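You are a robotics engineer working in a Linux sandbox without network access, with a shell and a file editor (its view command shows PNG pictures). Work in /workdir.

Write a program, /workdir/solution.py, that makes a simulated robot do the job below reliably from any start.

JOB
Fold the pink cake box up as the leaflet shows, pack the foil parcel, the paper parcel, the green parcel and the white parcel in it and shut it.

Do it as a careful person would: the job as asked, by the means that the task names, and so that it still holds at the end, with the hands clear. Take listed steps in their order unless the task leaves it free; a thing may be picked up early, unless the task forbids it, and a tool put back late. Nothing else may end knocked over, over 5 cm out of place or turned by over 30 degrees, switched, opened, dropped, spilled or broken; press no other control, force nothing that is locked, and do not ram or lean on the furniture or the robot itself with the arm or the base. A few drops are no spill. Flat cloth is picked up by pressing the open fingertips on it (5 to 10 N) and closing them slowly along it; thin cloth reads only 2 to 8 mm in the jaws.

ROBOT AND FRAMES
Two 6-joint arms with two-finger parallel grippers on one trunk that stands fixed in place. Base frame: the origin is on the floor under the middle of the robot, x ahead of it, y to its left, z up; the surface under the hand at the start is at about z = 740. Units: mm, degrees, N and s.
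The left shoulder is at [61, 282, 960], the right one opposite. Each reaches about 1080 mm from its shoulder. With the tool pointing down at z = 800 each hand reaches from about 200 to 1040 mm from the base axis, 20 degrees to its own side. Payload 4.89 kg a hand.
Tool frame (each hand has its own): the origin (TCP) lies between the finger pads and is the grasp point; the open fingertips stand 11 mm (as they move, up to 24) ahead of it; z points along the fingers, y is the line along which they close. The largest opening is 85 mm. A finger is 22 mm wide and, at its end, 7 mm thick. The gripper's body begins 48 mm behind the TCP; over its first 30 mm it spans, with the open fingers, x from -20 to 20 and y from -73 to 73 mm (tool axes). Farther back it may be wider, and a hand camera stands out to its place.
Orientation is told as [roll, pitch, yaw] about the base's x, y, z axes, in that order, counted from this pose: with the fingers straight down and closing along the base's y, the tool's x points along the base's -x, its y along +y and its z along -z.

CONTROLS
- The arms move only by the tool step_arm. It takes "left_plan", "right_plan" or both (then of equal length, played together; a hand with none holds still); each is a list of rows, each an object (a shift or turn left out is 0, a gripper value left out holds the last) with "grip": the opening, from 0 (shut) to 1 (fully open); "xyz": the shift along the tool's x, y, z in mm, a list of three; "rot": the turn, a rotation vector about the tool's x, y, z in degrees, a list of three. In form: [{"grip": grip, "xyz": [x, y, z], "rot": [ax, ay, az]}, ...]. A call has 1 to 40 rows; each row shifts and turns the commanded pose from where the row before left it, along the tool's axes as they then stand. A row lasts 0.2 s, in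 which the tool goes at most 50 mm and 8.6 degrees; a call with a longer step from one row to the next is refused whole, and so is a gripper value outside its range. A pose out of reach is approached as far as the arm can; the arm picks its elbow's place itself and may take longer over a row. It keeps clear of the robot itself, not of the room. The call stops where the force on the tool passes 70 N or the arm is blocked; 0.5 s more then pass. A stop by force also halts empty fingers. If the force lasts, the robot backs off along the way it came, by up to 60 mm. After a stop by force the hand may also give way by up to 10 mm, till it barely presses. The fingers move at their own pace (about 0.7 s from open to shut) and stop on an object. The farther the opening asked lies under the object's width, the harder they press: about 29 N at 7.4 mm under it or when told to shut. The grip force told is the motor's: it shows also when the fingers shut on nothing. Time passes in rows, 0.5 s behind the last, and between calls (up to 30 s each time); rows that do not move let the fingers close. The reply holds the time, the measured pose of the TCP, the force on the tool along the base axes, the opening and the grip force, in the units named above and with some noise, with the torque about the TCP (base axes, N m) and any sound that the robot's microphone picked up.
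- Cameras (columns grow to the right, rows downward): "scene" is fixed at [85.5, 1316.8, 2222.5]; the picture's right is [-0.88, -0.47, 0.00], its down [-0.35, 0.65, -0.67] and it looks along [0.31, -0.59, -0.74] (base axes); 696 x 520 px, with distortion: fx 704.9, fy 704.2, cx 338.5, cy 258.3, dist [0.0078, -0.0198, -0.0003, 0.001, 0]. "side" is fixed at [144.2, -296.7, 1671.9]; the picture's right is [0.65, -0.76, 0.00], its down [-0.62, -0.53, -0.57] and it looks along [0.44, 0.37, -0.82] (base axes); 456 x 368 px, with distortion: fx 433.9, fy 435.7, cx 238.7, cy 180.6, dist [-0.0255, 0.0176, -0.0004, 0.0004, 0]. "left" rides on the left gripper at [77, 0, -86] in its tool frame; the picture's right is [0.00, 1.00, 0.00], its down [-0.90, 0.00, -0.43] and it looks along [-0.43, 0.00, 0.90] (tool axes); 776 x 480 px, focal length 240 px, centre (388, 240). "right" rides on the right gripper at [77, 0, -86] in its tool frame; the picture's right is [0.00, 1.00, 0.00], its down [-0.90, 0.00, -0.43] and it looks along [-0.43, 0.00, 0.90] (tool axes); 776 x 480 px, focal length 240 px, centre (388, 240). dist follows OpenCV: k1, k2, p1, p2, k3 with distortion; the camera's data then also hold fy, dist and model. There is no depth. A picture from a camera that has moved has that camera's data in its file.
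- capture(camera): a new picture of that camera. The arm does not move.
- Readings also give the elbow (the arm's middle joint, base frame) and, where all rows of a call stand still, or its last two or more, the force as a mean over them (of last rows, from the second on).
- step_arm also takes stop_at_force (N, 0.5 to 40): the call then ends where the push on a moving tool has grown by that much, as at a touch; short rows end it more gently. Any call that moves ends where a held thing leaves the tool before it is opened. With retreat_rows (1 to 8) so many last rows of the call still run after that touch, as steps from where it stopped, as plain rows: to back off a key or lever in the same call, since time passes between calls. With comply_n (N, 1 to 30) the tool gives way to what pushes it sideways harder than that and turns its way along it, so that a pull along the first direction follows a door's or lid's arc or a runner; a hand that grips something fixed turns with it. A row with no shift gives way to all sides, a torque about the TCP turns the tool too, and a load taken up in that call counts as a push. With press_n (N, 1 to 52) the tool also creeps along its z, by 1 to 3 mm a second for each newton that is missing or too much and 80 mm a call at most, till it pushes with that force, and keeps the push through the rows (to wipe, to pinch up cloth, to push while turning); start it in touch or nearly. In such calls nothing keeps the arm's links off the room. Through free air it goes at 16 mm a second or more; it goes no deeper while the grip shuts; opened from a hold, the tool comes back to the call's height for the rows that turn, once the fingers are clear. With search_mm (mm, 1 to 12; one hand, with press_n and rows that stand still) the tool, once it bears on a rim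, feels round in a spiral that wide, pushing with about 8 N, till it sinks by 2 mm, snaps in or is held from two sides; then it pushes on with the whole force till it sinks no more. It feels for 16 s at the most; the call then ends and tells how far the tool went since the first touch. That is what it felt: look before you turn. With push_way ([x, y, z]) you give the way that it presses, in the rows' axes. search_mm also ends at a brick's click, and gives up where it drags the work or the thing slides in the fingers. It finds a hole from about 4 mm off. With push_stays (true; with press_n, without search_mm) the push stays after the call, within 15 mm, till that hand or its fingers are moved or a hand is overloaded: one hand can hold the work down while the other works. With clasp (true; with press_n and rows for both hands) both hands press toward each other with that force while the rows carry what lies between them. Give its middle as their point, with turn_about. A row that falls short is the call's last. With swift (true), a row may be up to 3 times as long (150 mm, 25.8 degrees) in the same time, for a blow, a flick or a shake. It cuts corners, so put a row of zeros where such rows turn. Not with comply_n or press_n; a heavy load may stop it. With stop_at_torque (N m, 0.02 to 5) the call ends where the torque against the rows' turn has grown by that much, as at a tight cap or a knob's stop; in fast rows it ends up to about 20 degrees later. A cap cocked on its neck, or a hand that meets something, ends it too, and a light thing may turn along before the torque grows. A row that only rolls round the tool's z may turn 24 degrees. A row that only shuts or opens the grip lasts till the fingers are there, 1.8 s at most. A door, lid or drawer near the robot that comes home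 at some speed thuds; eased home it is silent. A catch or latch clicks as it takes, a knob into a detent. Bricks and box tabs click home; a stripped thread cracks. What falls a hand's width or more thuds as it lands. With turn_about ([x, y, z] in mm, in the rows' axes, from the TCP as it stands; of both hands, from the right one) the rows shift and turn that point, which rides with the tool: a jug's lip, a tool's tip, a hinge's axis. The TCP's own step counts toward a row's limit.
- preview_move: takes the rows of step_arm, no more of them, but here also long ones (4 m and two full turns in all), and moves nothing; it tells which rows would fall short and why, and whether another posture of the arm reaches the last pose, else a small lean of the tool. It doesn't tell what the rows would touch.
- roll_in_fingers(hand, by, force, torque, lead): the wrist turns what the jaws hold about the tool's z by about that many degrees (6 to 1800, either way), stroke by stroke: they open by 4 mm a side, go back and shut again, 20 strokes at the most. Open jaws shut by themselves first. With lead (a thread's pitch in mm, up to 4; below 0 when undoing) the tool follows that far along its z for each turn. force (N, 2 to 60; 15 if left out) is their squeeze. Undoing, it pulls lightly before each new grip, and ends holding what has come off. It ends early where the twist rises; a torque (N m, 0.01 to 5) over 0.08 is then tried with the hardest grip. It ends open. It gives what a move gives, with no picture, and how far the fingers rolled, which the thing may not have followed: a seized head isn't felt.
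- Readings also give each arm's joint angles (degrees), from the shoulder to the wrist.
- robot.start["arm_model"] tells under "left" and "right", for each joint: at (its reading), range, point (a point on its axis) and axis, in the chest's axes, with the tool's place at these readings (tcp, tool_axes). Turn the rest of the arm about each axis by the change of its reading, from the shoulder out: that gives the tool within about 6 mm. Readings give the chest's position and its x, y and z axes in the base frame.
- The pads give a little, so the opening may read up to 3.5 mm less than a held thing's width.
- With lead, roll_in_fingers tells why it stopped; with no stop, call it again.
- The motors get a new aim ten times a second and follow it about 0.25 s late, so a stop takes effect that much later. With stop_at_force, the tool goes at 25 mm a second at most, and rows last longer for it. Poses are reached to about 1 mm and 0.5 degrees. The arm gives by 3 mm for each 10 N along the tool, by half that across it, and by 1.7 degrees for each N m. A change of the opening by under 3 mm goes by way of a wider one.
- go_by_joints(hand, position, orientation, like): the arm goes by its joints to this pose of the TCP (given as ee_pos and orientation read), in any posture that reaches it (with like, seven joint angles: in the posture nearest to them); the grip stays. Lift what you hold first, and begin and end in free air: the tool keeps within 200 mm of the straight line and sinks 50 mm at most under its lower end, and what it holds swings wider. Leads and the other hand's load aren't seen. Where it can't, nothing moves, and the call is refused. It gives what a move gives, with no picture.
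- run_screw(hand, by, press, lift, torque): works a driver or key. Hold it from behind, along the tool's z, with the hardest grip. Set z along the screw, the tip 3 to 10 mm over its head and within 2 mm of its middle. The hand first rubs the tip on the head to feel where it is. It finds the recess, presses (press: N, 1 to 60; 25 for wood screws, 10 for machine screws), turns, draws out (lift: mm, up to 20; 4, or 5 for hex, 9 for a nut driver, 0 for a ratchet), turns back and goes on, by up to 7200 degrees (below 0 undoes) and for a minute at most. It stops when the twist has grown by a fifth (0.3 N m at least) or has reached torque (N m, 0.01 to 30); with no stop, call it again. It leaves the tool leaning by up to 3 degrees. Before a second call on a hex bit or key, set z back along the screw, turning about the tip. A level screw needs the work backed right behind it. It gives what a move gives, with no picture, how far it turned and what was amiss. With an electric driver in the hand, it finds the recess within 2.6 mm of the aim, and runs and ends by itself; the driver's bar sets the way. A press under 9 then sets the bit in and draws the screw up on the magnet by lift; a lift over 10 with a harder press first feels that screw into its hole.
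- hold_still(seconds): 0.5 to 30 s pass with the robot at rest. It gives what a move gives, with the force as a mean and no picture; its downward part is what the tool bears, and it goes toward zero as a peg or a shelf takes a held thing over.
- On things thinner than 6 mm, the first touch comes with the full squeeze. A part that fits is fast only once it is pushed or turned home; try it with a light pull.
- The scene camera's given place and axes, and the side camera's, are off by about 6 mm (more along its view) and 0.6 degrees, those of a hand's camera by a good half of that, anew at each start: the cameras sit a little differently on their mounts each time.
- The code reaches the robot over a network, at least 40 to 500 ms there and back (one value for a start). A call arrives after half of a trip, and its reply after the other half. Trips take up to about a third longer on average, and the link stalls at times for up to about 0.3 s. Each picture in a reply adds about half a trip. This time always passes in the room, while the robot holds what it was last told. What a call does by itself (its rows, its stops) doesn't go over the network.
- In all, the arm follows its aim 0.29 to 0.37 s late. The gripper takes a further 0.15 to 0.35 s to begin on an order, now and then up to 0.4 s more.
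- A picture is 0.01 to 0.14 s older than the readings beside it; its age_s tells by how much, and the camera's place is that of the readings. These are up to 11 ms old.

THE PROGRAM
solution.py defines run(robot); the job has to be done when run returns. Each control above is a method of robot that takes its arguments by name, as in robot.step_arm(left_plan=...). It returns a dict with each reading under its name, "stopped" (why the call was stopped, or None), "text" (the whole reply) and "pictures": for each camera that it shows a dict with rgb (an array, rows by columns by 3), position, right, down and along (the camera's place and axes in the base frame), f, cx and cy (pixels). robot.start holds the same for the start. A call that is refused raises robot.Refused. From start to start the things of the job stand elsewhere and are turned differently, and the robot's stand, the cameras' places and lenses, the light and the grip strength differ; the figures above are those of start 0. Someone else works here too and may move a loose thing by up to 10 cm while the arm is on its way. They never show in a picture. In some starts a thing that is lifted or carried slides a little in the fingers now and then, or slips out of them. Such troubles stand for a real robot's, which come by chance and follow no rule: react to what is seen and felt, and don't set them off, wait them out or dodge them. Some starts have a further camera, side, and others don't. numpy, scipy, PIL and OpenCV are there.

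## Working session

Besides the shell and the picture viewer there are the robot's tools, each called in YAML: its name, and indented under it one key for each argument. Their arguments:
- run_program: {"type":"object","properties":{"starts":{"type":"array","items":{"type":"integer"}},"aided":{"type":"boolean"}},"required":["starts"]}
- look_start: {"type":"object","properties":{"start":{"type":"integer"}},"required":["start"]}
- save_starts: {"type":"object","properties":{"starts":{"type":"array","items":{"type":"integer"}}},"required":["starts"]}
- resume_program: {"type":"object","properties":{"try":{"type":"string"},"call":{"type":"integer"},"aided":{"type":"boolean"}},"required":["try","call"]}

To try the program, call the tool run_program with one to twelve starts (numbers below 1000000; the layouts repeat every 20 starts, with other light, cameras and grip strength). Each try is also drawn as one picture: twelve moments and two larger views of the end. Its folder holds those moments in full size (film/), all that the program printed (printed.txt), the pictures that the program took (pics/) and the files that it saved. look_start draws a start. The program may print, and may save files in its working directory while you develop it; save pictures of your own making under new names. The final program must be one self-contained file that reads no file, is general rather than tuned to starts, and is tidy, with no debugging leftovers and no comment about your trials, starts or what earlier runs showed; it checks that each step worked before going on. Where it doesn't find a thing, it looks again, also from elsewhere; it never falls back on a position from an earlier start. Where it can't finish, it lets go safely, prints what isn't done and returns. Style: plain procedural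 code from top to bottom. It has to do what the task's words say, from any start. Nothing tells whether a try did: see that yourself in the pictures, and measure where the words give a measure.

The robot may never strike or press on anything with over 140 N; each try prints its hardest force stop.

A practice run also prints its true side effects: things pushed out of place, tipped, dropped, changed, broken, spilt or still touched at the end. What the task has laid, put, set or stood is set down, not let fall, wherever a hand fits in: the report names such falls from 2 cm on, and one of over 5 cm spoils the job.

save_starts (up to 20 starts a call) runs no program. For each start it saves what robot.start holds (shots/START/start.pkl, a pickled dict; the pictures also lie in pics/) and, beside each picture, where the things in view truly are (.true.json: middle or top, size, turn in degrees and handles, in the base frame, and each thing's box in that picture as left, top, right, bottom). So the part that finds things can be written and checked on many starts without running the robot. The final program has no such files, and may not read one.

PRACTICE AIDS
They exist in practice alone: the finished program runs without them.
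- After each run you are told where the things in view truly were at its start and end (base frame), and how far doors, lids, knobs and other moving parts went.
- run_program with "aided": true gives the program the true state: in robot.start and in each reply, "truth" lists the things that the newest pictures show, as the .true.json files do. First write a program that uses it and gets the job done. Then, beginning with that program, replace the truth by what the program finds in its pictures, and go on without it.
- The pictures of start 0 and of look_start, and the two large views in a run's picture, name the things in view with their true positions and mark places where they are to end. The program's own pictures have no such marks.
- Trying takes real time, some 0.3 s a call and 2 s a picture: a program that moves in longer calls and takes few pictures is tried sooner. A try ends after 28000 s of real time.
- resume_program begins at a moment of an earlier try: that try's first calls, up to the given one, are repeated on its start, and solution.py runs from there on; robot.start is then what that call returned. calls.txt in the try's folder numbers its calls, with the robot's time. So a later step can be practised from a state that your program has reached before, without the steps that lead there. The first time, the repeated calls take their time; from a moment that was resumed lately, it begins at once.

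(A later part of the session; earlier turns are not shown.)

```bash
cd /workdir; cat dev/x_038.py; cat B; cat L
```

```text
def unit(a): return a/np.linalg.norm(a)
def axes(z, x):
    z = unit(z); x = unit(x-z*(x@z)); return np.array([x, np.cross(z, x), z]).T
def lid_frame(psi, bw=87):
    return V(66+64*cos(bw), 0, 1+64*sin(bw)), V(cos(psi), 0, sin(psi)), V(-sin(psi), 0, cos(psi))
def grab_side(s, lean=-20, u=-15):
    h = HAND[s]; R = tool(0, lean, 0)
    move({h: over(h, W([u, s*103.3, 42], R, 0.5), 130)})
    move({h: [W([u, s*103.3, 42], R, 0)]*3}, tag='grab')
def drop_side(s):
    h = HAND[s]; p, R = S.aim[h]
    move({h: [(p, R, 0.35)]*3+[(p-R[:, 2]*80, R)]})
def wing(s, top=149, cam=1, psi=53):
    h = HAND[s]; name = h+' lid wing'; WATCH[:] = [name, 'lid', 'back wall', 'tuck flap']
    H, d, n = lid_frame(psi); side = V(0, s, 0)
    def at(t, g=None, back=0):
        w = side*cos(t)+n*sin(t); z = -unit(d+w)
        return W(H+d*88+side*97.5+w*32-z*back, axes(z, cam*(w-d)), g)
    t0 = 24 if s < 0 else 0
    move({h: over(h, at(t0, 0.8, 70), 230)+[at(t0, 0.8)]})
    move({h: [at(t0, 0.05)]*3}, tag='fork')
    move({h: [at(t) for t in np.linspace(t0, 90, 10)]}, v=10, w=5, tag='w90')
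    move({h: [at(t) for t in np.linspace(90, top, 10)]}, v=10, w=4, tag='wtop')
    wait(15)
    move({h: [at(t) for t in np.linspace(top, 88, 10)]}, v=10, w=5, tag='wback')
    move({h: [at(88, 0.3)]*3+[at(88, 0.3, 70)]}, tag='off')
def flap(h, top, psi0=53, psi1=30, cam=1, v=0, skew=0):
    WATCH[:] = ['tuck flap', 'lid', 'back wall', 'left lid wing', 'right lid wing']
    def at(t, g=None, back=0):
        H, d, n = lid_frame(np.interp(t, [0, top], [psi0, psi1])); f = d*cos(t)+n*sin(t); z = -(f*cos(skew)+V(0, sin(skew), 0))
        return W(H+d*129.6+V(0, v, 0)+f*32-z*back, axes(z, V(0, cam, 0)), g)
    move({h: over(h, at(0, 0.8, 70), 300)+[at(0, 0.8)]})
    move({h: [at(0, 0.05)]*3}, tag='fork')
    move({h: [at(t) for t in np.linspace(0, top, 20)]}, v=10, w=4, tag='ftop')
    wait(15)
    move({h: [at(t) for t in np.linspace(top, top*0.6, 10)]}, v=10, w=5, tag='fback')
    move({h: [at(top*0.6, 0.3)]*3+[at(top*0.6, 0.3, 70)]}, tag='off')
def shift(s, c, a):
    h = HAND[s]; p, R = S.aim[h]; p = S.B.T@(p-S.c); R = S.B.T@R; c0 = S.c[:2]; a0 = box_angle(); way = []
    for k in np.linspace(0, 1, 10):
        set_box(c0+k*(V(*c)-c0), a0+k*(a-a0)); way.append(W(p, R, tip=0))
    move({h: way}, v=15, w=4, tag='shifted')
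def parcels(): return ' '.join(f"{k[0]}{(S.B.T@(V(*S.now[k+' parcel']['centre'])-S.c)).round().astype(int)}{(S.now[k+' parcel']['yaw']-box_angle()+90)%180-90:.0f}" for k in ('foil', 'paper', 'green', 'white') if k+' parcel' in S.now)
def pack(name, v):
    for k in range(3):
        try: return pack1(name, v)
        except Lost: move({'right': [(*raised('right', 150), 1)]}); cap('right'); log('   lost', parcels())
def pack1(name, v):
    h = 'right'; t = S.T[name+' parcel']; WATCH[:] = []; w = t['size'][1]
    yaw = (t['yaw']+60) % 180-60; R = rot(UP, yaw)@R0; c = V(*t['centre'][:2], 744+4+22)
    move({h: over(h, (c, R, 54/85), 150)})
    move({h: [(c, R, (w-5)/85)]*4}, tag='grip'); S.carrying = True
    move({h: [(c+UP*40, R)]}, v=10); wait(1); log('   weight', S.r['right_wrist_force'], S.r['right_grasp_force'])
    move({h: [raised(h, 115), W([-12, -170, 93], tool(0), None, 22), W([-5, v, 93], tool(0), None, 22), W([4, v, 16], tool(0), None, 22)]}, v=30)
    move({h: [W([4, v, 0], tool(0), None, 22)]}, v=1.5, stop_at_force=3, tag='down')
    S.carrying = False; move({h: [(*S.aim[h], (w+5)/85)]*3}, tag='open')
    move({h: [raised(h, 115)]}, v=20); log('   ', parcels())
def spread():
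    h = 'right'
    move({h: over(h, W([4, 0, 6], tool(0), 0), 115)}, v=25)
    move({h: [W([4, 0, 6], tool(0), w/85, reach(w)) for w in range(5, 86, 5)]}, tag='spread')
    move({h: [W([4, 0, 12], tool(0), 0.9, 14), raised(h, 115)]}, v=20); log('   ', parcels())
def nudge(v0, v1):
    h = 'right'
    move({h: over(h, W([4, v0, 6], tool(0), 0), 60)}, v=25)
    move({h: [W([4, v1, 6], tool(0))]}, v=3, tag='nudge')
    move({h: [W([4, v1-4, 10], tool(0)), raised(h, 115)]}, v=20); log('   ', parcels())
def packall():
    pack('foil', 35); pack('paper', -35); spread(); pack('green', 10); nudge(-25, 8); pack('white', -17)

def e(a): return V(cos(a), 0, sin(a))
HINGE = V(70.5, 0, 65)
def jaws(A, beta, w, cam=1):
    """the rear finger's inner tip edge at A, the tool's back along beta"""
    return W(A+e(beta+90)*w/2, axes(-e(beta), V(0, cam, 0)), w/85, reach(w))
def on_lid(psi, s): return HINGE+e(psi)*s+e(psi-90)*0.8
def push(psi):
    beta = np.interp(psi, [50, 90, 125, 148], [78, 70, 58, 60]); s = np.interp(psi, [70, 125], [112, 85])
    A = on_lid(psi, s) if psi > beta else on_lid(psi, 131)-e(beta)*18
    return jaws(A+e(beta-90)*8*(1 if psi < 140 else 0.3), beta, 0)
def vblock(psi, phi, r1=45, r2=38):
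    A = on_lid(psi, 129.6-r1); B = on_lid(psi, 129.6)+e(psi+phi)*r2+e(psi+phi-90)*0.8; d = B-A
    return jaws(A, np.degrees(np.arctan2(d[2], d[0])) % 360-90, np.linalg.norm(d))
def shut1():
    WATCH[:] = ['lid', 'tuck flap', 'left lid wing', 'right lid wing', 'back wall', 'front wall']; h = 'left'
    grab_side(-1, -35, -22)
    p = push(51); move({h: over(h, (p[0]+S.B@V(25, 0, 0), p[1], 0), 290)})
    move({h: [push(a) for a in range(51, 106, 6)]}, v=12, tag='lid105')
    move({h: [push(a) for a in (110, 115, 120)]}, v=8, tag='lid120')
    move({h: [push(a) for a in (125, 128)]}, v=8, tag='lid128')
    drop_side(-1); move({'right': [W([-60, -230, 110], tool(0, -20, -20))]}, tag='away')
    move({h: [push(a) for a in (133, 138, 143, 148)]}, v=6, tag='lid148')
    R = tool(90, 12, -38)
    move({'right': [W([100, -230, 110], R, 0), W([100, -20, 50], R), W([79, 0, 22], R)]}, tag='stop')
def shut2(phi0):
    WATCH[:] = ['lid', 'tuck flap', 'left lid wing', 'right lid wing', 'back wall', 'front wall']; h = 'left'
    A = on_lid(148, 85)
    move({h: [jaws(A, 55, w) for w in range(5, 81, 5)]+[jaws(A, 70, 80), vblock(148, phi0-8)]}, v=8, w=4, tag='vee')
    for psi, phi in ((148, max(75, phi0)), (149, max(phi0, 88)), (151, 103), (155, 103), (160, 100)):
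        move({h: [vblock(psi, phi)]*3}, v=3, w=2, tag=f'v{psi},{phi}')
    move({h: [jaws(on_lid(162, 85), 90, 80), jaws(on_lid(172, 85), 90, 80)]}, v=4, w=3, tag='172')
    move({h: [jaws(on_lid(186, 85), 90, 80)]}, v=1, stop_at_force=12, tag='down'); cap('left', 'a'); wait(10)
    move({h: [raised(h, 95)]}, v=3, tag='up')
    move({h: [raised(h, 200)], 'right': [W([110, -100, 80], S.B.T@S.aim['right'][1]), W([100, -230, 150], tool(0))]}); wait(10); cap('left', 'b'); locate()
def shut3():
    WATCH[:] = ['lid', 'tuck flap', 'left lid wing', 'right lid wing', 'back wall', 'front wall']; h = 'left'
    for psi, phi in ((155, 115), (160, 108), (164, 102)):
        move({h: [vblock(psi, phi, 45, 30)]*3}, v=3, w=2, tag=f'v{psi},{phi}')
    move({h: [jaws(on_lid(165, 85), 90, 80)]*3, }, v=4, w=3, tag='165')
    move({h: [jaws(on_lid(172, 85), 90, 80)]}, v=4, w=3, tag='172')
    move({h: [jaws(on_lid(190, 85), 90, 80)]}, v=1, stop_at_force=15, tag='down'); cap('left', 'a'); wait(10)
    move({h: [raised(h, 95)]}, v=3, tag='up')
    move({h: [raised(h, 200)], 'right': [W([110, -100, 80], S.B.T@S.aim['right'][1]), W([100, -230, 150], tool(0))]}); cap('left'); wait(20); cap('left', 'b'); locate()
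def shut4():
    WATCH[:] = ['lid', 'tuck flap', 'left lid wing', 'right lid wing', 'back wall', 'front wall']; h = 'left'
    log(tip_box(h), S.B.T@S.aim[h][1])
    for A, beta, w in (((-2, 84), 108, 54), ((-2, 78), 98, 60), ((-2, 73), 90, 68), ((-2, 70), 85, 78)):
        move({h: [jaws(V(A[0], 0, A[1]), beta, w)]*3}, v=2, w=2, tag=f'r{A}')
    move({h: [jaws(V(-2, 0, 55), 85, 78)]}, v=1, stop_at_force=15, tag='down'); cap('left', 'a'); wait(10)
    move({h: [raised(h, 95)]}, v=3, tag='up')
    move({h: [raised(h, 200)], 'right': [W([120, -100, 80], S.B.T@S.aim['right'][1]), W([100, -230, 150], tool(0))]}); cap('left'); wait(20); cap('left', 'b'); locate()
#!/bin/bash
# usage: B FROM 'statements'
cd /workdir; { echo "FROM = $1"; cat dev/lib2.py dev/st.py dev/x.py; echo "def run(robot):"; echo "    begin(robot)"; echo "    try:"; echo -e "        $2"; echo "    except Abort: log('ABORT', S.r['left_joint angles'], S.r['right_joint angles'])"; } > solution.py
#!/bin/bash
for d in $(ls -d /workdir/runs/*/ | tail -${1:-1}); do echo $d; sed -e 's/stopped in row \([0-9]*\) ([a-z ]*): the force on the tool changed by as much as was asked; the commanded pose now lies on the row.s line, as far along as the tool got/TOUCH\1/g' -e 's/  */ /g' -e 's/\[ /[/g' -e 's/the commanded pose is now the measured one//' $d/log.txt | cut -c1-240; done
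```

```bash
cd /workdir; cat dev/mock.py; cat dev/kin.py; cat dev/off.py; cat dev/x.py; cat dev/world.py; cat dev/ur.py; cat dev/pk.py; cat dev/sheet.py; ls runs | tail -20; ls shots; nproc; free -g
```

```text
import sys, pickle, json, glob, os, numpy as np, runpy
from scipy.spatial.transform import Rotation as Rot
sys.path.insert(0,'/workdir/dev'); import kin
R0=np.diag([-1.,1,-1])
LEAF={0:(790,408,817,800),1:(765,387,670,790),2:(726,380,716,758),3:(744,457,712,800),4:(765,398,817,793),5:(800,300,705,705),6:(870,380,824,800),7:(772,390,670,790),8:(678,310,800,723),9:(782,268,635,670),10:(688,460,688,800),11:(850,398,800,800),12:(782,380,860,800),13:(726,300,691,723),14:(667,440,597,800),15:(688,408,618,800),16:(755,373,726,800),17:(688,352,670,716),18:(712,387,625,772),19:(810,345,842,772)}
def leafd(p,start):
    l=np.array(LEAF[start],float); e=l[2:]-l[:2]; e/=np.linalg.norm(e); d=p[:2]-l[:2]; a=d@e; b=d@[e[1],-e[0]]; z=p[2]-740
    return np.hypot(max(-a,0),max((0.5*z-b)*0.894,z-265,0)) if (a<0 or 0.5*z>b or z>265) else -1
class Mock:
    class Refused(Exception): pass
    def __init__(s,start):
        s.no=start; s.start=pickle.load(open(f'/workdir/shots/{start}/start.pkl','rb')); T={}
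        for f in glob.glob(f'/workdir/shots/{start}/pics/*.true.json'):
            for t in json.load(open(f))['things']: T[t['name']]=t
        b=T['pink cake box']; a=np.radians(b['yaw']+90); c=np.array(b['centre'])
        if os.environ.get('BOX'): x,y,a=map(float,os.environ['BOX'].split(',')); c=np.array([x,y,741]); a=np.radians(a)
        Bm=np.array([[np.cos(a),-np.sin(a),0],[np.sin(a),np.cos(a),0],[0,0,1]])
        PIV={'front wall':(-66,0),'back wall':(66,0),'left outer wall':(0,105.8),'right outer wall':(0,-105.8)}
        for n in ['front wall','back wall','lid','tuck flap']+[a+b for a in('left ','right ') for b in('front ear','back ear','outer wall','inner wall','wall top','lid wing')]:
            T['pink cake box '+n]=dict(name='pink cake box '+n,now=0 if n=='lid' else 80,pivot=list(c+Bm@[*PIV.get(n,(0,0)),0]),centre=list(c))
        s.start['truth']=list(T.values()); s.r={k:v for k,v in s.start.items() if k not in('pictures','arm_model')}; s.n=0
        s.P={h:(np.array(s.r[h+'_ee_pos']),Rot.from_euler('xyz',s.r[h+'_orientation'],degrees=True).as_matrix()@R0) for h in('left','right')}
        s.q={h:np.array(s.r[h+'_joint angles'])[kin.IDX] for h in s.P}
    def out(s):
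        s.n+=1
        for h,(p,R) in s.P.items():
            s.r[h+'_ee_pos']=list(p); s.r[h+'_orientation']=list(Rot.from_matrix(R@R0).as_euler('xyz',degrees=True)); s.r[h+'_joint angles']=list(np.insert(s.q[h],2,0))
        return dict(s.r,text='time: 0',stopped=None,pictures={})
    def step_arm(s,left_plan=None,right_plan=None,**kw):
        plans={h:p for h,p in(('left',left_plan),('right',right_plan)) if p}; n=len(list(plans.values())[0]); assert n<=40; W={}
        def warn(k,v,*m):
            if k not in W or v<W[k][0]: W[k]=(round(float(v)),*m)
        for i in range(n):
            for h,pl in plans.items():
                row=pl[i]; p,R=s.P[h]; d=np.array(row.get('xyz',[0,0,0.])); w=np.array(row.get('rot',[0,0,0.]))
                assert np.linalg.norm(d)<=50 and (np.linalg.norm(w)<=8.6 or np.linalg.norm(w[:2])<1e-3),(d,w)
                if kw.get('stop_at_force',9)<4.5 and i>n*0.45: continue
                s.P[h]=(p+R@d,R@Rot.from_rotvec(w,degrees=True).as_matrix())
                if 'grip' in row: assert 0<=row['grip']<=1; s.r[h+'_width']=85*row['grip']
                s.q[h],e,m=kin.ik(h,*s.P[h],s.q[h])
                if e>1: warn(h+' reach',-e)
                if m.min()<4: warn(h+' joint',m.min(),int(m.argmin()))
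                if abs(np.sin(np.radians(s.q[h][4])))<0.25: warn(h+' wrist-sing',s.q[h][4])
            if i%2==0 or i==n-1 or n<12:
                C={h:kin.capsules(h,s.q[h],s.r[h+'_width']) for h in s.P}
                g=kin.gap(C['left'],C['right'])
                if g[0]<28: warn("gap",*g)
                for h in plans:
                    g=kin.selfgap(C[h])
                    if g[0]<15: warn(h+' self',*g)
                    g=min((leafd(p,s.no)-c[2],k) for k,c in C[h].items() for p in np.linspace(c[0],c[1],5))
                    if g[0]<15: warn(h+' leaflet',*g)
                    g=kin.low(C[h])
                    if g[0]<5: warn(h+' low',*g)
        if W: print('call',s.n+1,W)
        return s.out()
    def hold_still(s,seconds): return s.out()
    def capture(s,camera): s.n+=1; return dict(pictures={camera:s.start['pictures'][camera]},truth=s.start['truth'])
    mock=True
if __name__=='__main__':
    os.makedirs('/tmp/mock',exist_ok=True); os.chdir('/tmp/mock')
    runpy.run_path('/workdir/solution.py')['run'](Mock(int(sys.argv[1]))); print('mock ok')
import numpy as np, pickle
from scipy.spatial.transform import Rotation as Rot
_M = pickle.load(open('/workdir/shots/0/start.pkl','rb'))['arm_model']
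IDX=[0,1,3,4,5,6]
def _rv(a,t):
    K=np.array([[0,-a[2],a[1]],[a[2],0,-a[0]],[-a[1],a[0],0]]); return np.eye(3)+np.sin(t)*K+(1-np.cos(t))*K@K
def fk(h,q):
    m=_M[h]; R=np.eye(3); t=np.array([0,0,960.]); pts=[]; ax=[]
    for i,qi in zip(IDX,q):
        p=np.array(m['point'][i]); a=np.array(m['axis'][i]); a=a/np.linalg.norm(a)
        pts.append(R@p+t); ax.append(R@a)
        Ri=_rv(a,np.radians(qi-m['at'][i])); t=t+R@(p-Ri@p); R=R@Ri
    return R@np.array(m['tcp'])+t, R@np.array(m['tool_axes']).T, np.array(pts), np.array(ax)
def ik(h,p,R,q):
    q=np.array(q,float)
    for it in range(60):
        pc,Rc,pts,ax=fk(h,q)
        e=np.r_[p-pc,300*Rot.from_matrix(R@Rc.T).as_rotvec()]
        if np.linalg.norm(e)<0.02: break
        J=np.vstack([np.cross(ax,pc-pts).T,300*ax.T])
        d=np.degrees(J.T@np.linalg.solve(J@J.T+25*np.eye(6),e)); q+=d*min(1,15/np.abs(d).max())
    rg=np.array(_M[h]['range'])[IDX]
    return q, np.linalg.norm(e), np.minimum(q-rg[:,0],rg[:,1]-q)
def q0(h): return np.array(_M[h]['at'])[IDX]
def capsules(h,q,width=0):
    p,R,P,A=fk(h,q); z=R[:,2]; x=R[:,0]; y=R[:,1]; C={}
    sh=P[0]; off=P[1]-P[0]; off[2]=0
    C['base']=(sh-[0,0,160],sh+[0,0,20],70); C['shoulder']=(sh,P[1],62)
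    eo=P[2]+A[2]*((P[1]-P[2])@A[2])
    C['upper']=(P[1],eo,56); C['elbow']=(eo,P[2],60)
    wo=P[3]+A[3]*((P[2]-P[3])@A[3])
    C['fore']=(P[2],wo,42); C['w1']=(wo,P[4],44)
    w2=P[5]-z*100
    C['w2']=(P[4]-(w2-P[4])*0.15,w2,42); C['w3']=(w2-z*15,P[5],42)
    C['body']=(P[5],p-z*80,39)
    k=20+width*0.42
    C['knuckle']=(p-z*50-y*k,p-z*50+y*k,20)
    for s in(-1,1): C['f%d'%s]=(p-z*40+y*s*(width/2+6),p+z*(14-width*.15)+y*s*(width/2+2),9)
    c=p+x*77-z*86; C['cam']=(c-z*12+x*6-y*5,c-z*12+x*6+y*5,22)
    return C
def segd(a,b,c,d):
    t=np.linspace(0,1,17)[:,None]; P=a+(b-a)*t; e=d-c
    s=np.clip((P-c)@e/max(e@e,1e-9),0,1)[:,None]
    return np.linalg.norm(P-c-s*e,axis=1).min()
def gap(CA,CB):
    return min((segd(a[0],a[1],b[0],b[1])-a[2]-b[2],n,m) for n,a in CA.items() for m,b in CB.items())
def selfgap(C):
    return gap({k:C[k] for k in('w1','w2','w3','body','cam','knuckle')},{k:C[k] for k in('base','shoulder','upper')})
def low(C): return min((min(c[0][2],c[1][2])-c[2]-740,n) for n,c in C.items() if n not in('f-1','f1','base'))
import sys,glob,json,time; sys.path.insert(0,'/workdir/dev')
for f in ('a_base','c_see'): exec(open(f'/workdir/src/{f}.py').read())
np.set_printoptions(precision=2,suppress=True,linewidth=170)
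from sheet import sheet
S.mount={'left':np.zeros(6),'right':np.zeros(6)}
def load(p):
    d=json.load(open(p[:-4]+'.json')); d['rgb']=cv2.imread(p)[...,::-1]; return make_view(p[:-4].split('_')[-1],d)
def views(run): return [load(p) for p in sorted(glob.glob(f'/workdir/runs/{run}/pics/*.png')) if '/000' not in p and ('left' in p or 'right' in p)]
def overlay(v,place,folds,k=1):
    im=cv2.resize((v.rgb[...,::-1]-8).clip(0,255).astype(np.uint8),None,fx=k,fy=k,interpolation=cv2.INTER_CUBIC)
    for o in folded(folds).values(): cv2.polylines(im,[np.round(((to_pixels(v,on_table(place,o))+.5)*k-.5)*8).astype(np.int32)],True,(0,255,0),1,cv2.LINE_AA,3)
    return im
PIV={'front wall':(-66,0),'back wall':(66,0),'left outer wall':(0,105.8),'right outer wall':(0,-105.8),'left wall top':(0,169.7),'right wall top':(0,-169.7),'tuck flap':(259.6,0),'lid':(130,0),'left inner wall':(0,174.6),'right inner wall':(0,-174.6)}
def true_flat(T):
    P=[(PIV[n],T[n]['pivot'][:2]) for n in PIV if n in T]; A,B=(np.array([complex(*p[i]) for p in P]) for i in(0,1))
    z=np.sum((B-B.mean())*np.conj(A-A.mean())); z/=abs(z); c=B.mean()-z*A.mean(); return vec(c.real,c.imag,np.degrees(np.angle(z)))
def survey():
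    AWAY = (V(430, 640, 1130), R0)
    move({'left': [raised('left', 380), (*AWAY, 1)], 'right': [raised('right', 380), (V(510, -20, 1170), R0, 1)]}); wait(0.5); cap('right')
    move({'right': [(V(540, 60, 1130), rot(UP, 90)@R0)]}); wait(0.5); cap('right')
    move({'right': [(V(600, 100, 1130), rot([0, 1, 0], -8)@rot(UP, 179)@R0)]}); wait(0.5); cap('right')
    move({'right': [(V(560, -60, 1050), rot(UP, 90)@R0), (V(560, -160, 960), R0)]}); wait(0.5); cap('right')
    move({'right': [(V(480, -420, 1100), R0)], 'left': [AWAY]}); cap('scene')
    move({'left': [(V(560, 260, 1130), R0)]}); wait(0.5); cap('left')
    move({'left': [(V(540, 260, 1100), rot(UP, -90)@R0)]}); wait(0.5); cap('left')
    json.dump(S.T, open('truth.json', 'w'))
import json, glob, numpy as np
def truth(n):
    T={}
    for f in glob.glob(f'/workdir/shots/{n}/pics/*.true.json'):
        for t in json.load(open(f))['things']: T[t['name']]=t
    return T
def tray(n):
    T=truth(n); P=np.array([T[k+' parcel']['centre'][:2] for k in('foil','paper','green','white')])
    e=P[0]-P[3]; e/=np.linalg.norm(e); f=np.array([e[1],-e[0]]); c=P.mean(0)
    return c,e,np.array([c+130*a*e+85*b*f for a,b in((1,1),(1,-1),(-1,-1),(-1,1))])
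if __name__=='__main__':
    for n in range(20):
        c,e,K=tray(n); print(n,c.round(),round(np.degrees(np.arctan2(e[1],e[0]))),K[np.argsort(-K[:,1])[:2]].round().tolist(), [k for k in truth(n) if 'pink' not in k and 'parcel' not in k])
"""closed-form style helpers on top of kin: fast evaluation of pose sequences"""
import sys; sys.path.insert(0,'/workdir/dev')
exec(open('/workdir/dev/pk.py').read())
from mock import leafd
def seq(h,poses,w=0):
    q=None; out=[]; worst=(99,'')
    for p,R in poses:
        c,m,q=C(h,p,R,w,q,world=True); out.append(c); worst=min(worst,m,(round(kin.low(c)[0])+20,'low'+h[0]))
    return out,worst,q
def leaf(cs,starts=(8,9,13,14,17)):
    return min((round(leafd(p,n)-c[2]),k,n) for C_ in cs for k,c in C_.items() if k not in('base','shoulder','upper','elbow') for p in(c[0],c[1]) for n in starts)
def unit(a): return a/np.linalg.norm(a)
def axes(z, x):
    z = unit(z); x = unit(x-z*(x@z)); return np.array([x, np.cross(z, x), z]).T
def lid_frame(psi, bw=87):
    return V(66+64*cos(bw), 0, 1+64*sin(bw)), V(cos(psi), 0, sin(psi)), V(-sin(psi), 0, cos(psi))
import sys,os; sys.path.insert(0,'/workdir/dev'); import kin
os.makedirs('/tmp/mock',exist_ok=True); os.chdir('/tmp/mock'); FROM=0
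exec(open('/workdir/dev/lib2.py').read())
LAY={0:(616,230,-9),1:(466,247,55),2:(435,213,-25),3:(491,273,7),4:(575,193,-23),5:(451,199,-1),6:(550,264,16),7:(567,245,99),8:(494,174,2),9:(479,164,-30),10:(551,243,125),11:(482,299,-13),12:(512,260,-31),13:(422,107,-34),14:(470,261,-18),15:(450,220,-21),16:(555,188,102),17:(409,170,-16),18:(545,197,90),19:(557,260,-26)}
def C(h,p,R,w=0,q=None,world=False):
    if not world: p,R,_=W(p,R,None,reach(w))
    n=2
    if q is None: q=kin.q0(h); n=5
    p0,Rz,_,_=kin.fk(h,q); rv=Rot.from_matrix(Rz.T@R).as_rotvec()
    for t in np.linspace(0,1,n)[1:]: q,e,m=kin.ik(h,p0+(p-p0)*t,Rz@Rot.from_rotvec(rv*t).as_matrix(),q)
    c=kin.capsules(h,q,w)
    return c,min((round(m.min()*5),'j%d'%m.argmin()+h[0]),(99 if e<1 else -round(e),'reach'+h[0]),(round(kin.selfgap(c)[0])+10,'self'+h[0])),q
def G(a,b): g=kin.gap(a,b); return round(g[0]),g[1]+'/'+g[2]
import cv2,numpy as np,sys,glob
def sheet(files,cols,w,out='/workdir/pics/t.png'):
    I=[cv2.imread(f) if isinstance(f,str) else f for f in files]; h=int(w*I[0].shape[0]/I[0].shape[1]); I=[cv2.resize(i,(w,h),interpolation=cv2.INTER_AREA) for i in I]
    while len(I)%cols: I.append(I[0]*0)
    cv2.imwrite(out,np.vstack([np.hstack(I[k:k+cols]) for k in range(0,len(I),cols)]))
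if __name__=='__main__': sheet(sys.argv[3:],int(sys.argv[1]),int(sys.argv[2]))
025_start18
026_start18
027_start18
028_start18
029_start18
030_start18
031_start18
032_start18
033_start18
034_start18
035_start18
036_start18
037_start18
038_start18
039_start12
039_start13
039_start15
039_start17
039_start3
039_start8
0
1
10
11
12
13
14
15
16
17
18
19
2
3
4
5
6
7
8
9
2
               total        used        free      shared  buff/cache   available
Mem:               3           0           3           0           0           3
Swap:              0           0           0
```

View /workdir/start0/pics/000_scene.png

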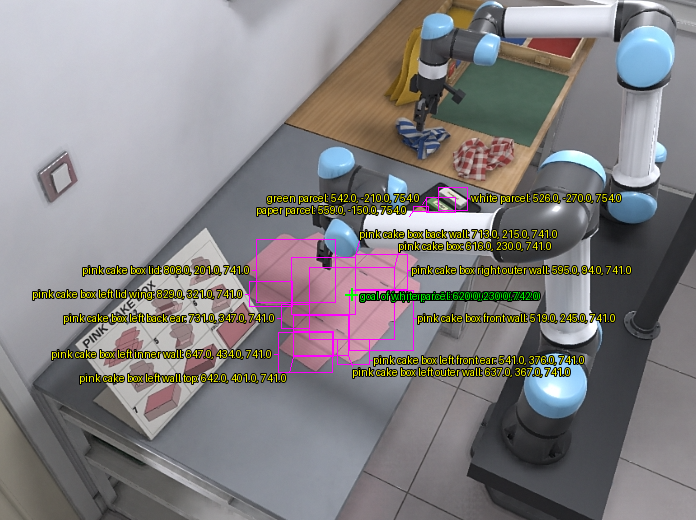

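```bash
cd /workdir; ls runs/039_start3 runs/039_start3/pics; python3 dev/sheet.py 3 620 $(for s in 3 13 17 8; do ls runs/039_start$s/pics/*.png | grep -v 000_ | grep -v scene | sed -n '1p;3p;5p'; done)
```

```text
runs/039_start3:
calls.txt
film
film.png
log.txt
pics
printed.txt
solution.py
truth.json

runs/039_start3/pics:
000_left.json
000_left.png
000_right.json
000_right.png
000_scene.json
000_scene.png
000_side.json
000_side.png
003_right.json
003_right.png
007_right.json
007_right.png
011_right.json
011_right.png
015_right.json
015_right.png
017_scene.json
017_scene.png
020_left.json
020_left.png
024_left.json
024_left.png
```

View /workdir/pics/t.png

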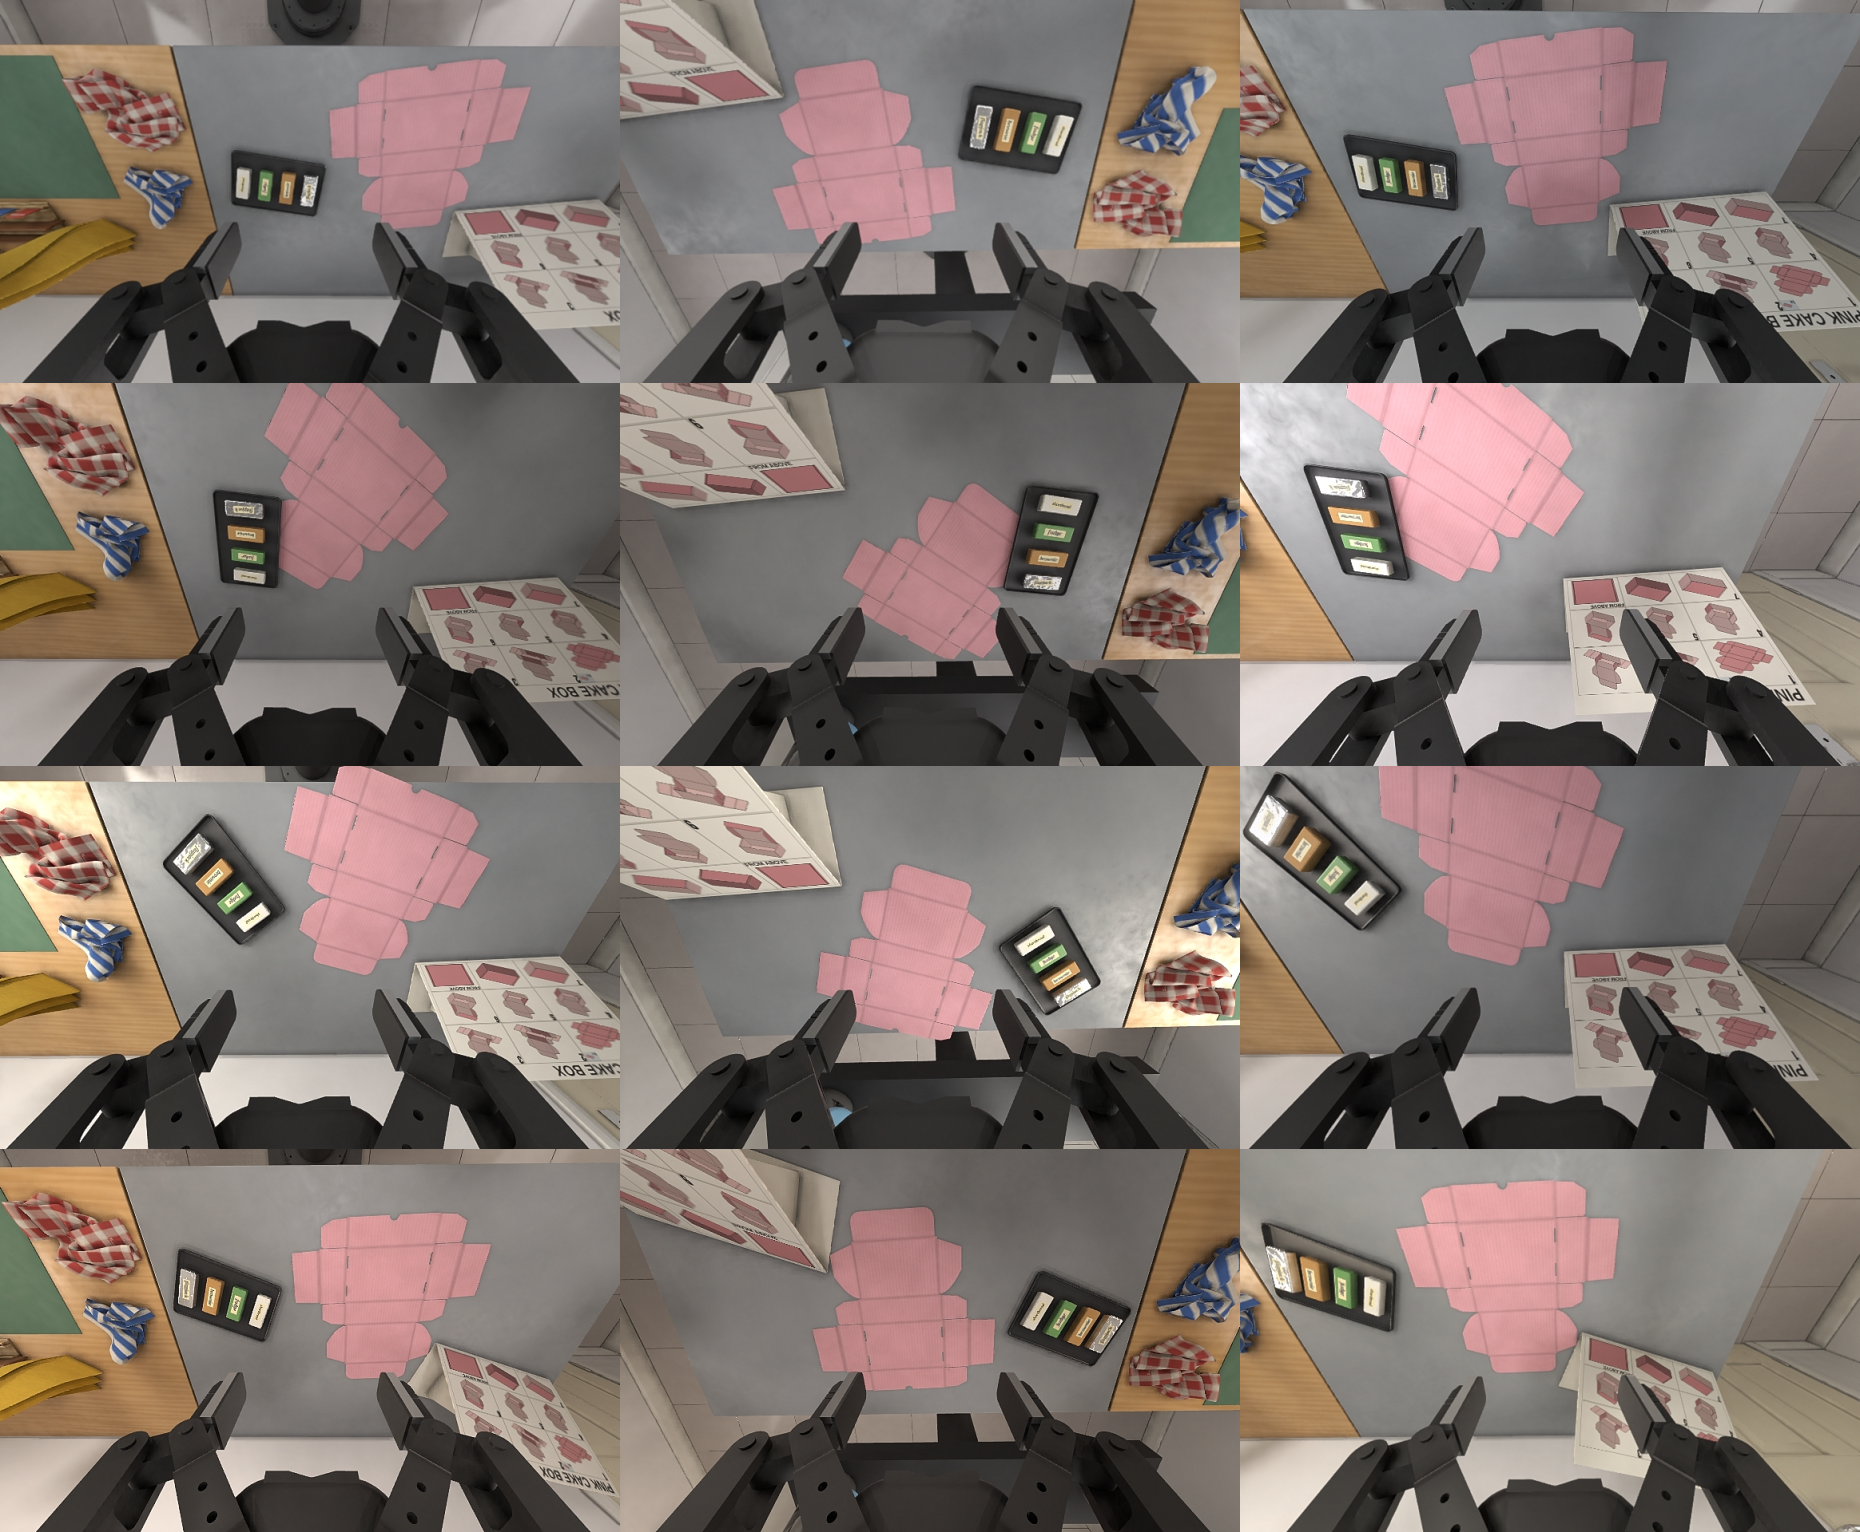

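```bash
cd /workdir; python3 dev/world.py; for r in 031 032 033 036 038; do d=runs/${r}_start18; stat -c '%y %n' $d/solution.py $d/printed.txt | cut -c12-19,36-; tail -1 $d/calls.txt; done; stat -c '%y %n' runs/039*/printed.txt | cut -c12-19,36-; cat runs/038_start18/printed.txt | tail; cat runs/032_start18/log.txt | cut -c1-200 | head -80
```

```text
0 [ 550. -180.] 75 [[503.0, -32.0], [667.0, -77.0]] []
1 [ 656. -126.] 7 [[776.0, -26.0], [517.0, -56.0]] ['serving tray']
2 [ 493. -157.] -143 [[546.0, -11.0], [648.0, -147.0]] ['blue dish cloth', 'serving tray']
3 [ 659. -112.] 83 [[590.0, 27.0], [759.0, 7.0]] ['serving tray', 'cake box leaflet']
4 [ 606. -184.] 130 [[587.0, -30.0], [457.0, -139.0]] ['serving tray', 'blue dish cloth']
5 [ 660. -195.] -23 [[575.0, -66.0], [814.0, -169.0]] ['serving tray', 'blue dish cloth']
6 [ 645. -168.] 44 [[680.0, -16.0], [798.0, -139.0]] ['serving tray']
7 [ 556. -123.] 91 [[638.0, 9.0], [468.0, 5.0]] ['serving tray']
8 [ 554. -245.] -109 [[516.0, -94.0], [676.0, -150.0]] ['serving tray', 'blue dish cloth']
9 [ 587. -168.] 177 [[462.0, -76.0], [722.0, -91.0]] ['cake box leaflet', 'serving tray']
10 [ 591. -112.] -94 [[516.0, 24.0], [686.0, 11.0]] ['serving tray']
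11 [ 553. -156.] 83 [[485.0, -17.0], [654.0, -39.0]] ['serving tray', 'blue dish cloth']
12 [ 683. -138.] -34 [[623.0, 6.0], [527.0, -134.0]] []
13 [ 585. -190.] 176 [[461.0, -97.0], [721.0, -115.0]] ['serving tray', 'blue dish cloth']
14 [ 541. -178.] 24 [[626.0, -48.0], [388.0, -153.0]] ['serving tray']
15 [ 402. -164.] -101 [[343.0, -21.0], [510.0, -53.0]] []
16 [ 618. -152.] -167 [[724.0, -40.0], [471.0, -100.0]] ['serving tray']
17 [ 482. -221.] -141 [[529.0, -73.0], [636.0, -204.0]] ['blue dish cloth', 'serving tray', 'red tea towel']
18 [ 527. -172.] -175 [[650.0, -76.0], [391.0, -97.0]] ['serving tray']
19 [ 654. -190.] 127 [[643.0, -36.0], [507.0, -138.0]] []
15:47:15 runs/031_start18/solution.py
15:47:15 runs/031_start18/printed.txt
165 515.5 s capture
15:50:56 runs/032_start18/solution.py
15:50:56 runs/032_start18/printed.txt
164 573.3 s capture
16:02:26 runs/033_start18/solution.py
16:02:26 runs/033_start18/printed.txt
194 703.1 s capture
16:36:27 runs/036_start18/solution.py
16:36:27 runs/036_start18/printed.txt
261 890.0 s capture
16:46:07 runs/038_start18/solution.py
16:46:07 runs/038_start18/printed.txt
267 912.5 s capture
16:52:36 runs/039_start12/printed.txt
16:52:37 runs/039_start13/printed.txt
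16:52:37 runs/039_start15/printed.txt
16:53:04 runs/039_start17/printed.txt
16:52:38 runs/039_start3/printed.txt
16:53:05 runs/039_start8/printed.txt
65    cap scene BW=84 FW=85 LFE=-8 LID=-32 RBE=-31 RFE=-8 RIW=-0 RLW=24 ROW=0 RWT=-0 box510,280,741 0 t0
   located [510.  279.9] 0.0 4
68 hold r:[   0 -203    5] F[-8.5 -4.1 34.5]  box510,280,741 0 t0
70 ear70 l:[-29 130  24] F[0.6 0.2 1. ] LFE=69
71 ear140 l:[-31  75  25] F[0.6 0.1 0.1] LFE=141 FW=87
73 back l:[-45 145  22] F[-0.9  0.2 -0.2] LFE=84
76 ear70 l:[ 30 132  25] F[ 0.3 -0.2 -0.5] LBE=68
77 ear140 l:[31 76 25] F[-0.7  2.6  2.2] LBE=140 BW=84
79 back l:[ 46 145  23] F[ 0.3 -0.4 -0.4] LBE=83
83 hold l:[  1 205   5] F[-2.8 -5.8 34. ] LBE=83
86 ear70 r:[ -29 -129   23] F[-1.1 -0.3 -0.2] RFE=69
87 ear140 r:[-30 -74  23] F[-0.4 -0.6  0.5] RFE=141 FW=87
89 back r:[ -46 -145   22] F[0.6 0.  0.4] RFE=84
92 ear70 r:[  30 -130   24] F[ 0.1 -0.8 -0.4] RBE=69
93 ear140 r:[ 31 -75  25] F[-0.3 -1.2  1.1] RBE=139 BW=83
95 back r:[  47 -145   21] F[-0.2 -0.4  0.5] RBE=83
97    cap scene LBE=83 LFE=84 LIW=1 LOW=-0 LWT=-0 RBE=83 RIW=1 RLW=24 ROW=0 RWT=-1 box510,280,741 0 t0
   located [510.2 280.5] 0.1 4
102 hold l:[-9 45  4] F[-5.7 -2.3 28.3] RIW=1 RFE=84 FW=87 BW=80 box510,281,741 0 t0
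105 edge r:[  -8 -248    1] F[-0.6  1.   0. ] ROW=0 RWT=-0 RIW=0 RFE=84 FW=87 BW=80 box511,281,741 0 t0
107 pried r:[  -7 -222   50] F[-0.8 -6.8  7.2] ROW=-0 RWT=10 RIW=42 RFE=84 FW=87 BW=80 box511,283,741 0 t0
111 in r:[  -9 -215   10] F[-1.  -0.2 -0.6] ROW=5 RWT=4 RIW=23 RFE=84 box512,283,741 0 t0
112 ramp r:[  -9 -117   50] F[-0.2 -1.1 -1.3] ROW=87 RWT=1 RIW=17 RFE=89 RBE=89
114 ease r:[  -8 -259   89] F[-0.6  0.3 -0.1] RWT=1 RIW=17 RFE=84
116 straddle r:[ -1 -87  45] F[0.8 0.7 1.4] w73.2 ROW=86 RWT=22 RIW=71 RFE=89 RBE=89 FW=85 BW=79
117 roll130 r:[ -1 -90  25] F[-0.6  0.4  0.4] w46.5 ROW=90 RWT=19 RIW=119 RFE=90 RBE=90 FW=85 BW=81
118 roll170 r:[ -1 -97  19] F[ 0.4 -2.4  0.8] w18.2 stopped in row 10 (left hand): the force on the tool passed its limit at 70 N (the readings are from after the stop); the commanded pose is now the 
119 hold l:[-6 47  4] F[-6.3 -2.2 28.9] ROW=90 RWT=46 RIW=120 RFE=90 RBE=90 FW=85 BW=83 box513,282,741 0 t0
120 roll170 r:[  -1 -100   18] F[ 1.7 -5.   0.5] w9.2 stopped in row 2 (right hand): the held thing left the tool; the commanded pose is now the measured one ROW=90 RWT=49 RIW=127 RFE=90 RBE=90 FW=85 
121 roll170 r:[  0 -97  19] F[-0.8 -0.9 -0.3] w16.4 ROW=90 RWT=43 RIW=124 RFE=90 RBE=90 FW=85 BW=83
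122 lean r:[  1 -98  22] F[ 1.9 -2.4 -0.6] w12.5 stopped in row 7 (right hand): the held thing left the tool; the commanded pose is now the measured one ROW=90 RWT=44 RIW=127 RFE=90 RBE=90 FW=85 BW=83
123 lean r:[   0 -102   26] F[ 0.2  2.9 -0.5] w11.3 ROW=90 RWT=50 RIW=127 RFE=90 RBE=90 FW=85 BW=83
124 light r:[   0 -102   26] F[1.8 4.7 0.3] w5.8 ROW=90 RWT=55 RIW=125 RFE=90 RBE=90 FW=85 BW=83
127 touch l:[  36 -101   69] F[-0.2 -0.2  1. ] ROW=90 RWT=56 RIW=124 RFE=90 RBE=90 FW=85 BW=84 box514,282,741 0 t0
128 press l:[  36 -101   66] F[-7.4  1.  30.5] heard: click, click ROW=90 RWT=88 RIW=93 RFE=90 RBE=90 FW=85 BW=84 box514,282,742 0 t0
131 clear r:[   0 -103  131] F[ 0.1  0.7 -0.5] w25.1 ROW=90 RWT=88 RIW=91 RFE=90 RBE=90 FW=85 BW=85 box514,282,741 0 t0
132    cap scene BW=85 FW=85 LLW=0 LID=-32 RBE=90 RFE=90 RIW=91 RLW=24 ROW=90 RWT=88 box514,282,741 0 t0
   located [514.  281.9] 0.0 3
136 hold r:[ -8 -44   5] F[-5.2 -4.1 28.4] LIW=0 LFE=83 FW=85 BW=85
139 edge l:[ -8 248   0] F[0.5 2.9 1.1] LOW=0 LWT=-0 LIW=0 FW=85 BW=85 box515,282,741 0 t0
141 pried l:[ -8 225  50] F[-1.   5.8  6.7] LOW=-0 LWT=11 LIW=41 FW=85 BW=85
145 in l:[ -7 242  10] F[ 0.  -0.2  0.3] LOW=0 LWT=1 LIW=17
146 ramp l:[ -8 119  50] F[-0.5  0.2 -0.1] LOW=87 LWT=1 LIW=16 LFE=89 LBE=89
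148 ease l:[ -9 261  89] F[ 0.2  0.4 -0.9] LWT=1 LIW=16 box516,282,741 0 t0
150 straddle l:[ 0 89 45] F[ 0.1 -0.2  1.3] w73.5 LOW=85 LWT=27 LIW=67 LFE=89 LBE=89
151 roll130 l:[ 0 90 25] F[ 0.4 -0.4  0.8] w46.6 LOW=87 LWT=25 LIW=111 LFE=89 LBE=89
152 roll170 l:[ 0 97 18] F[0.5 5.3 0.2] w18.8 stopped in row 9 (left hand): the held thing left the tool; the commanded pose is now the measured one LOW=90 LWT=31 LIW=133 LFE=90 LBE=90
153 roll170 l:[ 0 98 19] F[1.1 1.9 0.1] w16.4 LOW=90 LWT=36 LIW=130 LFE=90 LBE=90
154 lean l:[  0 100  22] F[-1.  -0.7 -2.2] w13.7 stopped in row 9 (left hand): the held thing left the tool; the commanded pose is now the measured one LOW=90 LWT=41 LIW=129 LFE=90 LBE=90
155 lean l:[ -1 103  26] F[-0.4 -2.3 -1.5] w11.8 LOW=90 LWT=46 LIW=129 LFE=90 LBE=90
156 light l:[ -1 103  26] F[-1.  -1.1 -0.4] w6.4 LOW=90 LWT=54 LIW=125 LFE=90 LBE=90
159 touch r:[ 36 101  68] F[0.8 0.1 1.6] LOW=90 LWT=55 LIW=124 LFE=90 LBE=90 FW=85 BW=85 box517,282,741 0 t0
160 press r:[ 36 102  65] F[-7.4 -3.3 30.7] heard: click, click LOW=90 LWT=92 LIW=88 LFE=90 LBE=90 FW=85 BW=85 box518,282,743 1 t1
163 clear l:[  2 103 131] F[-0.3  0.1 -0.5] w25.0 LOW=90 LWT=91 LIW=88 LFE=90 LBE=90 FW=85 box517,282,741 0 t0
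164    cap scene FW=85 LBE=90 LFE=90 LIW=88 LLW=0 LOW=90 LWT=91 LID=-32 RLW=24 RWT=88 box517,282,741 0 t0
```

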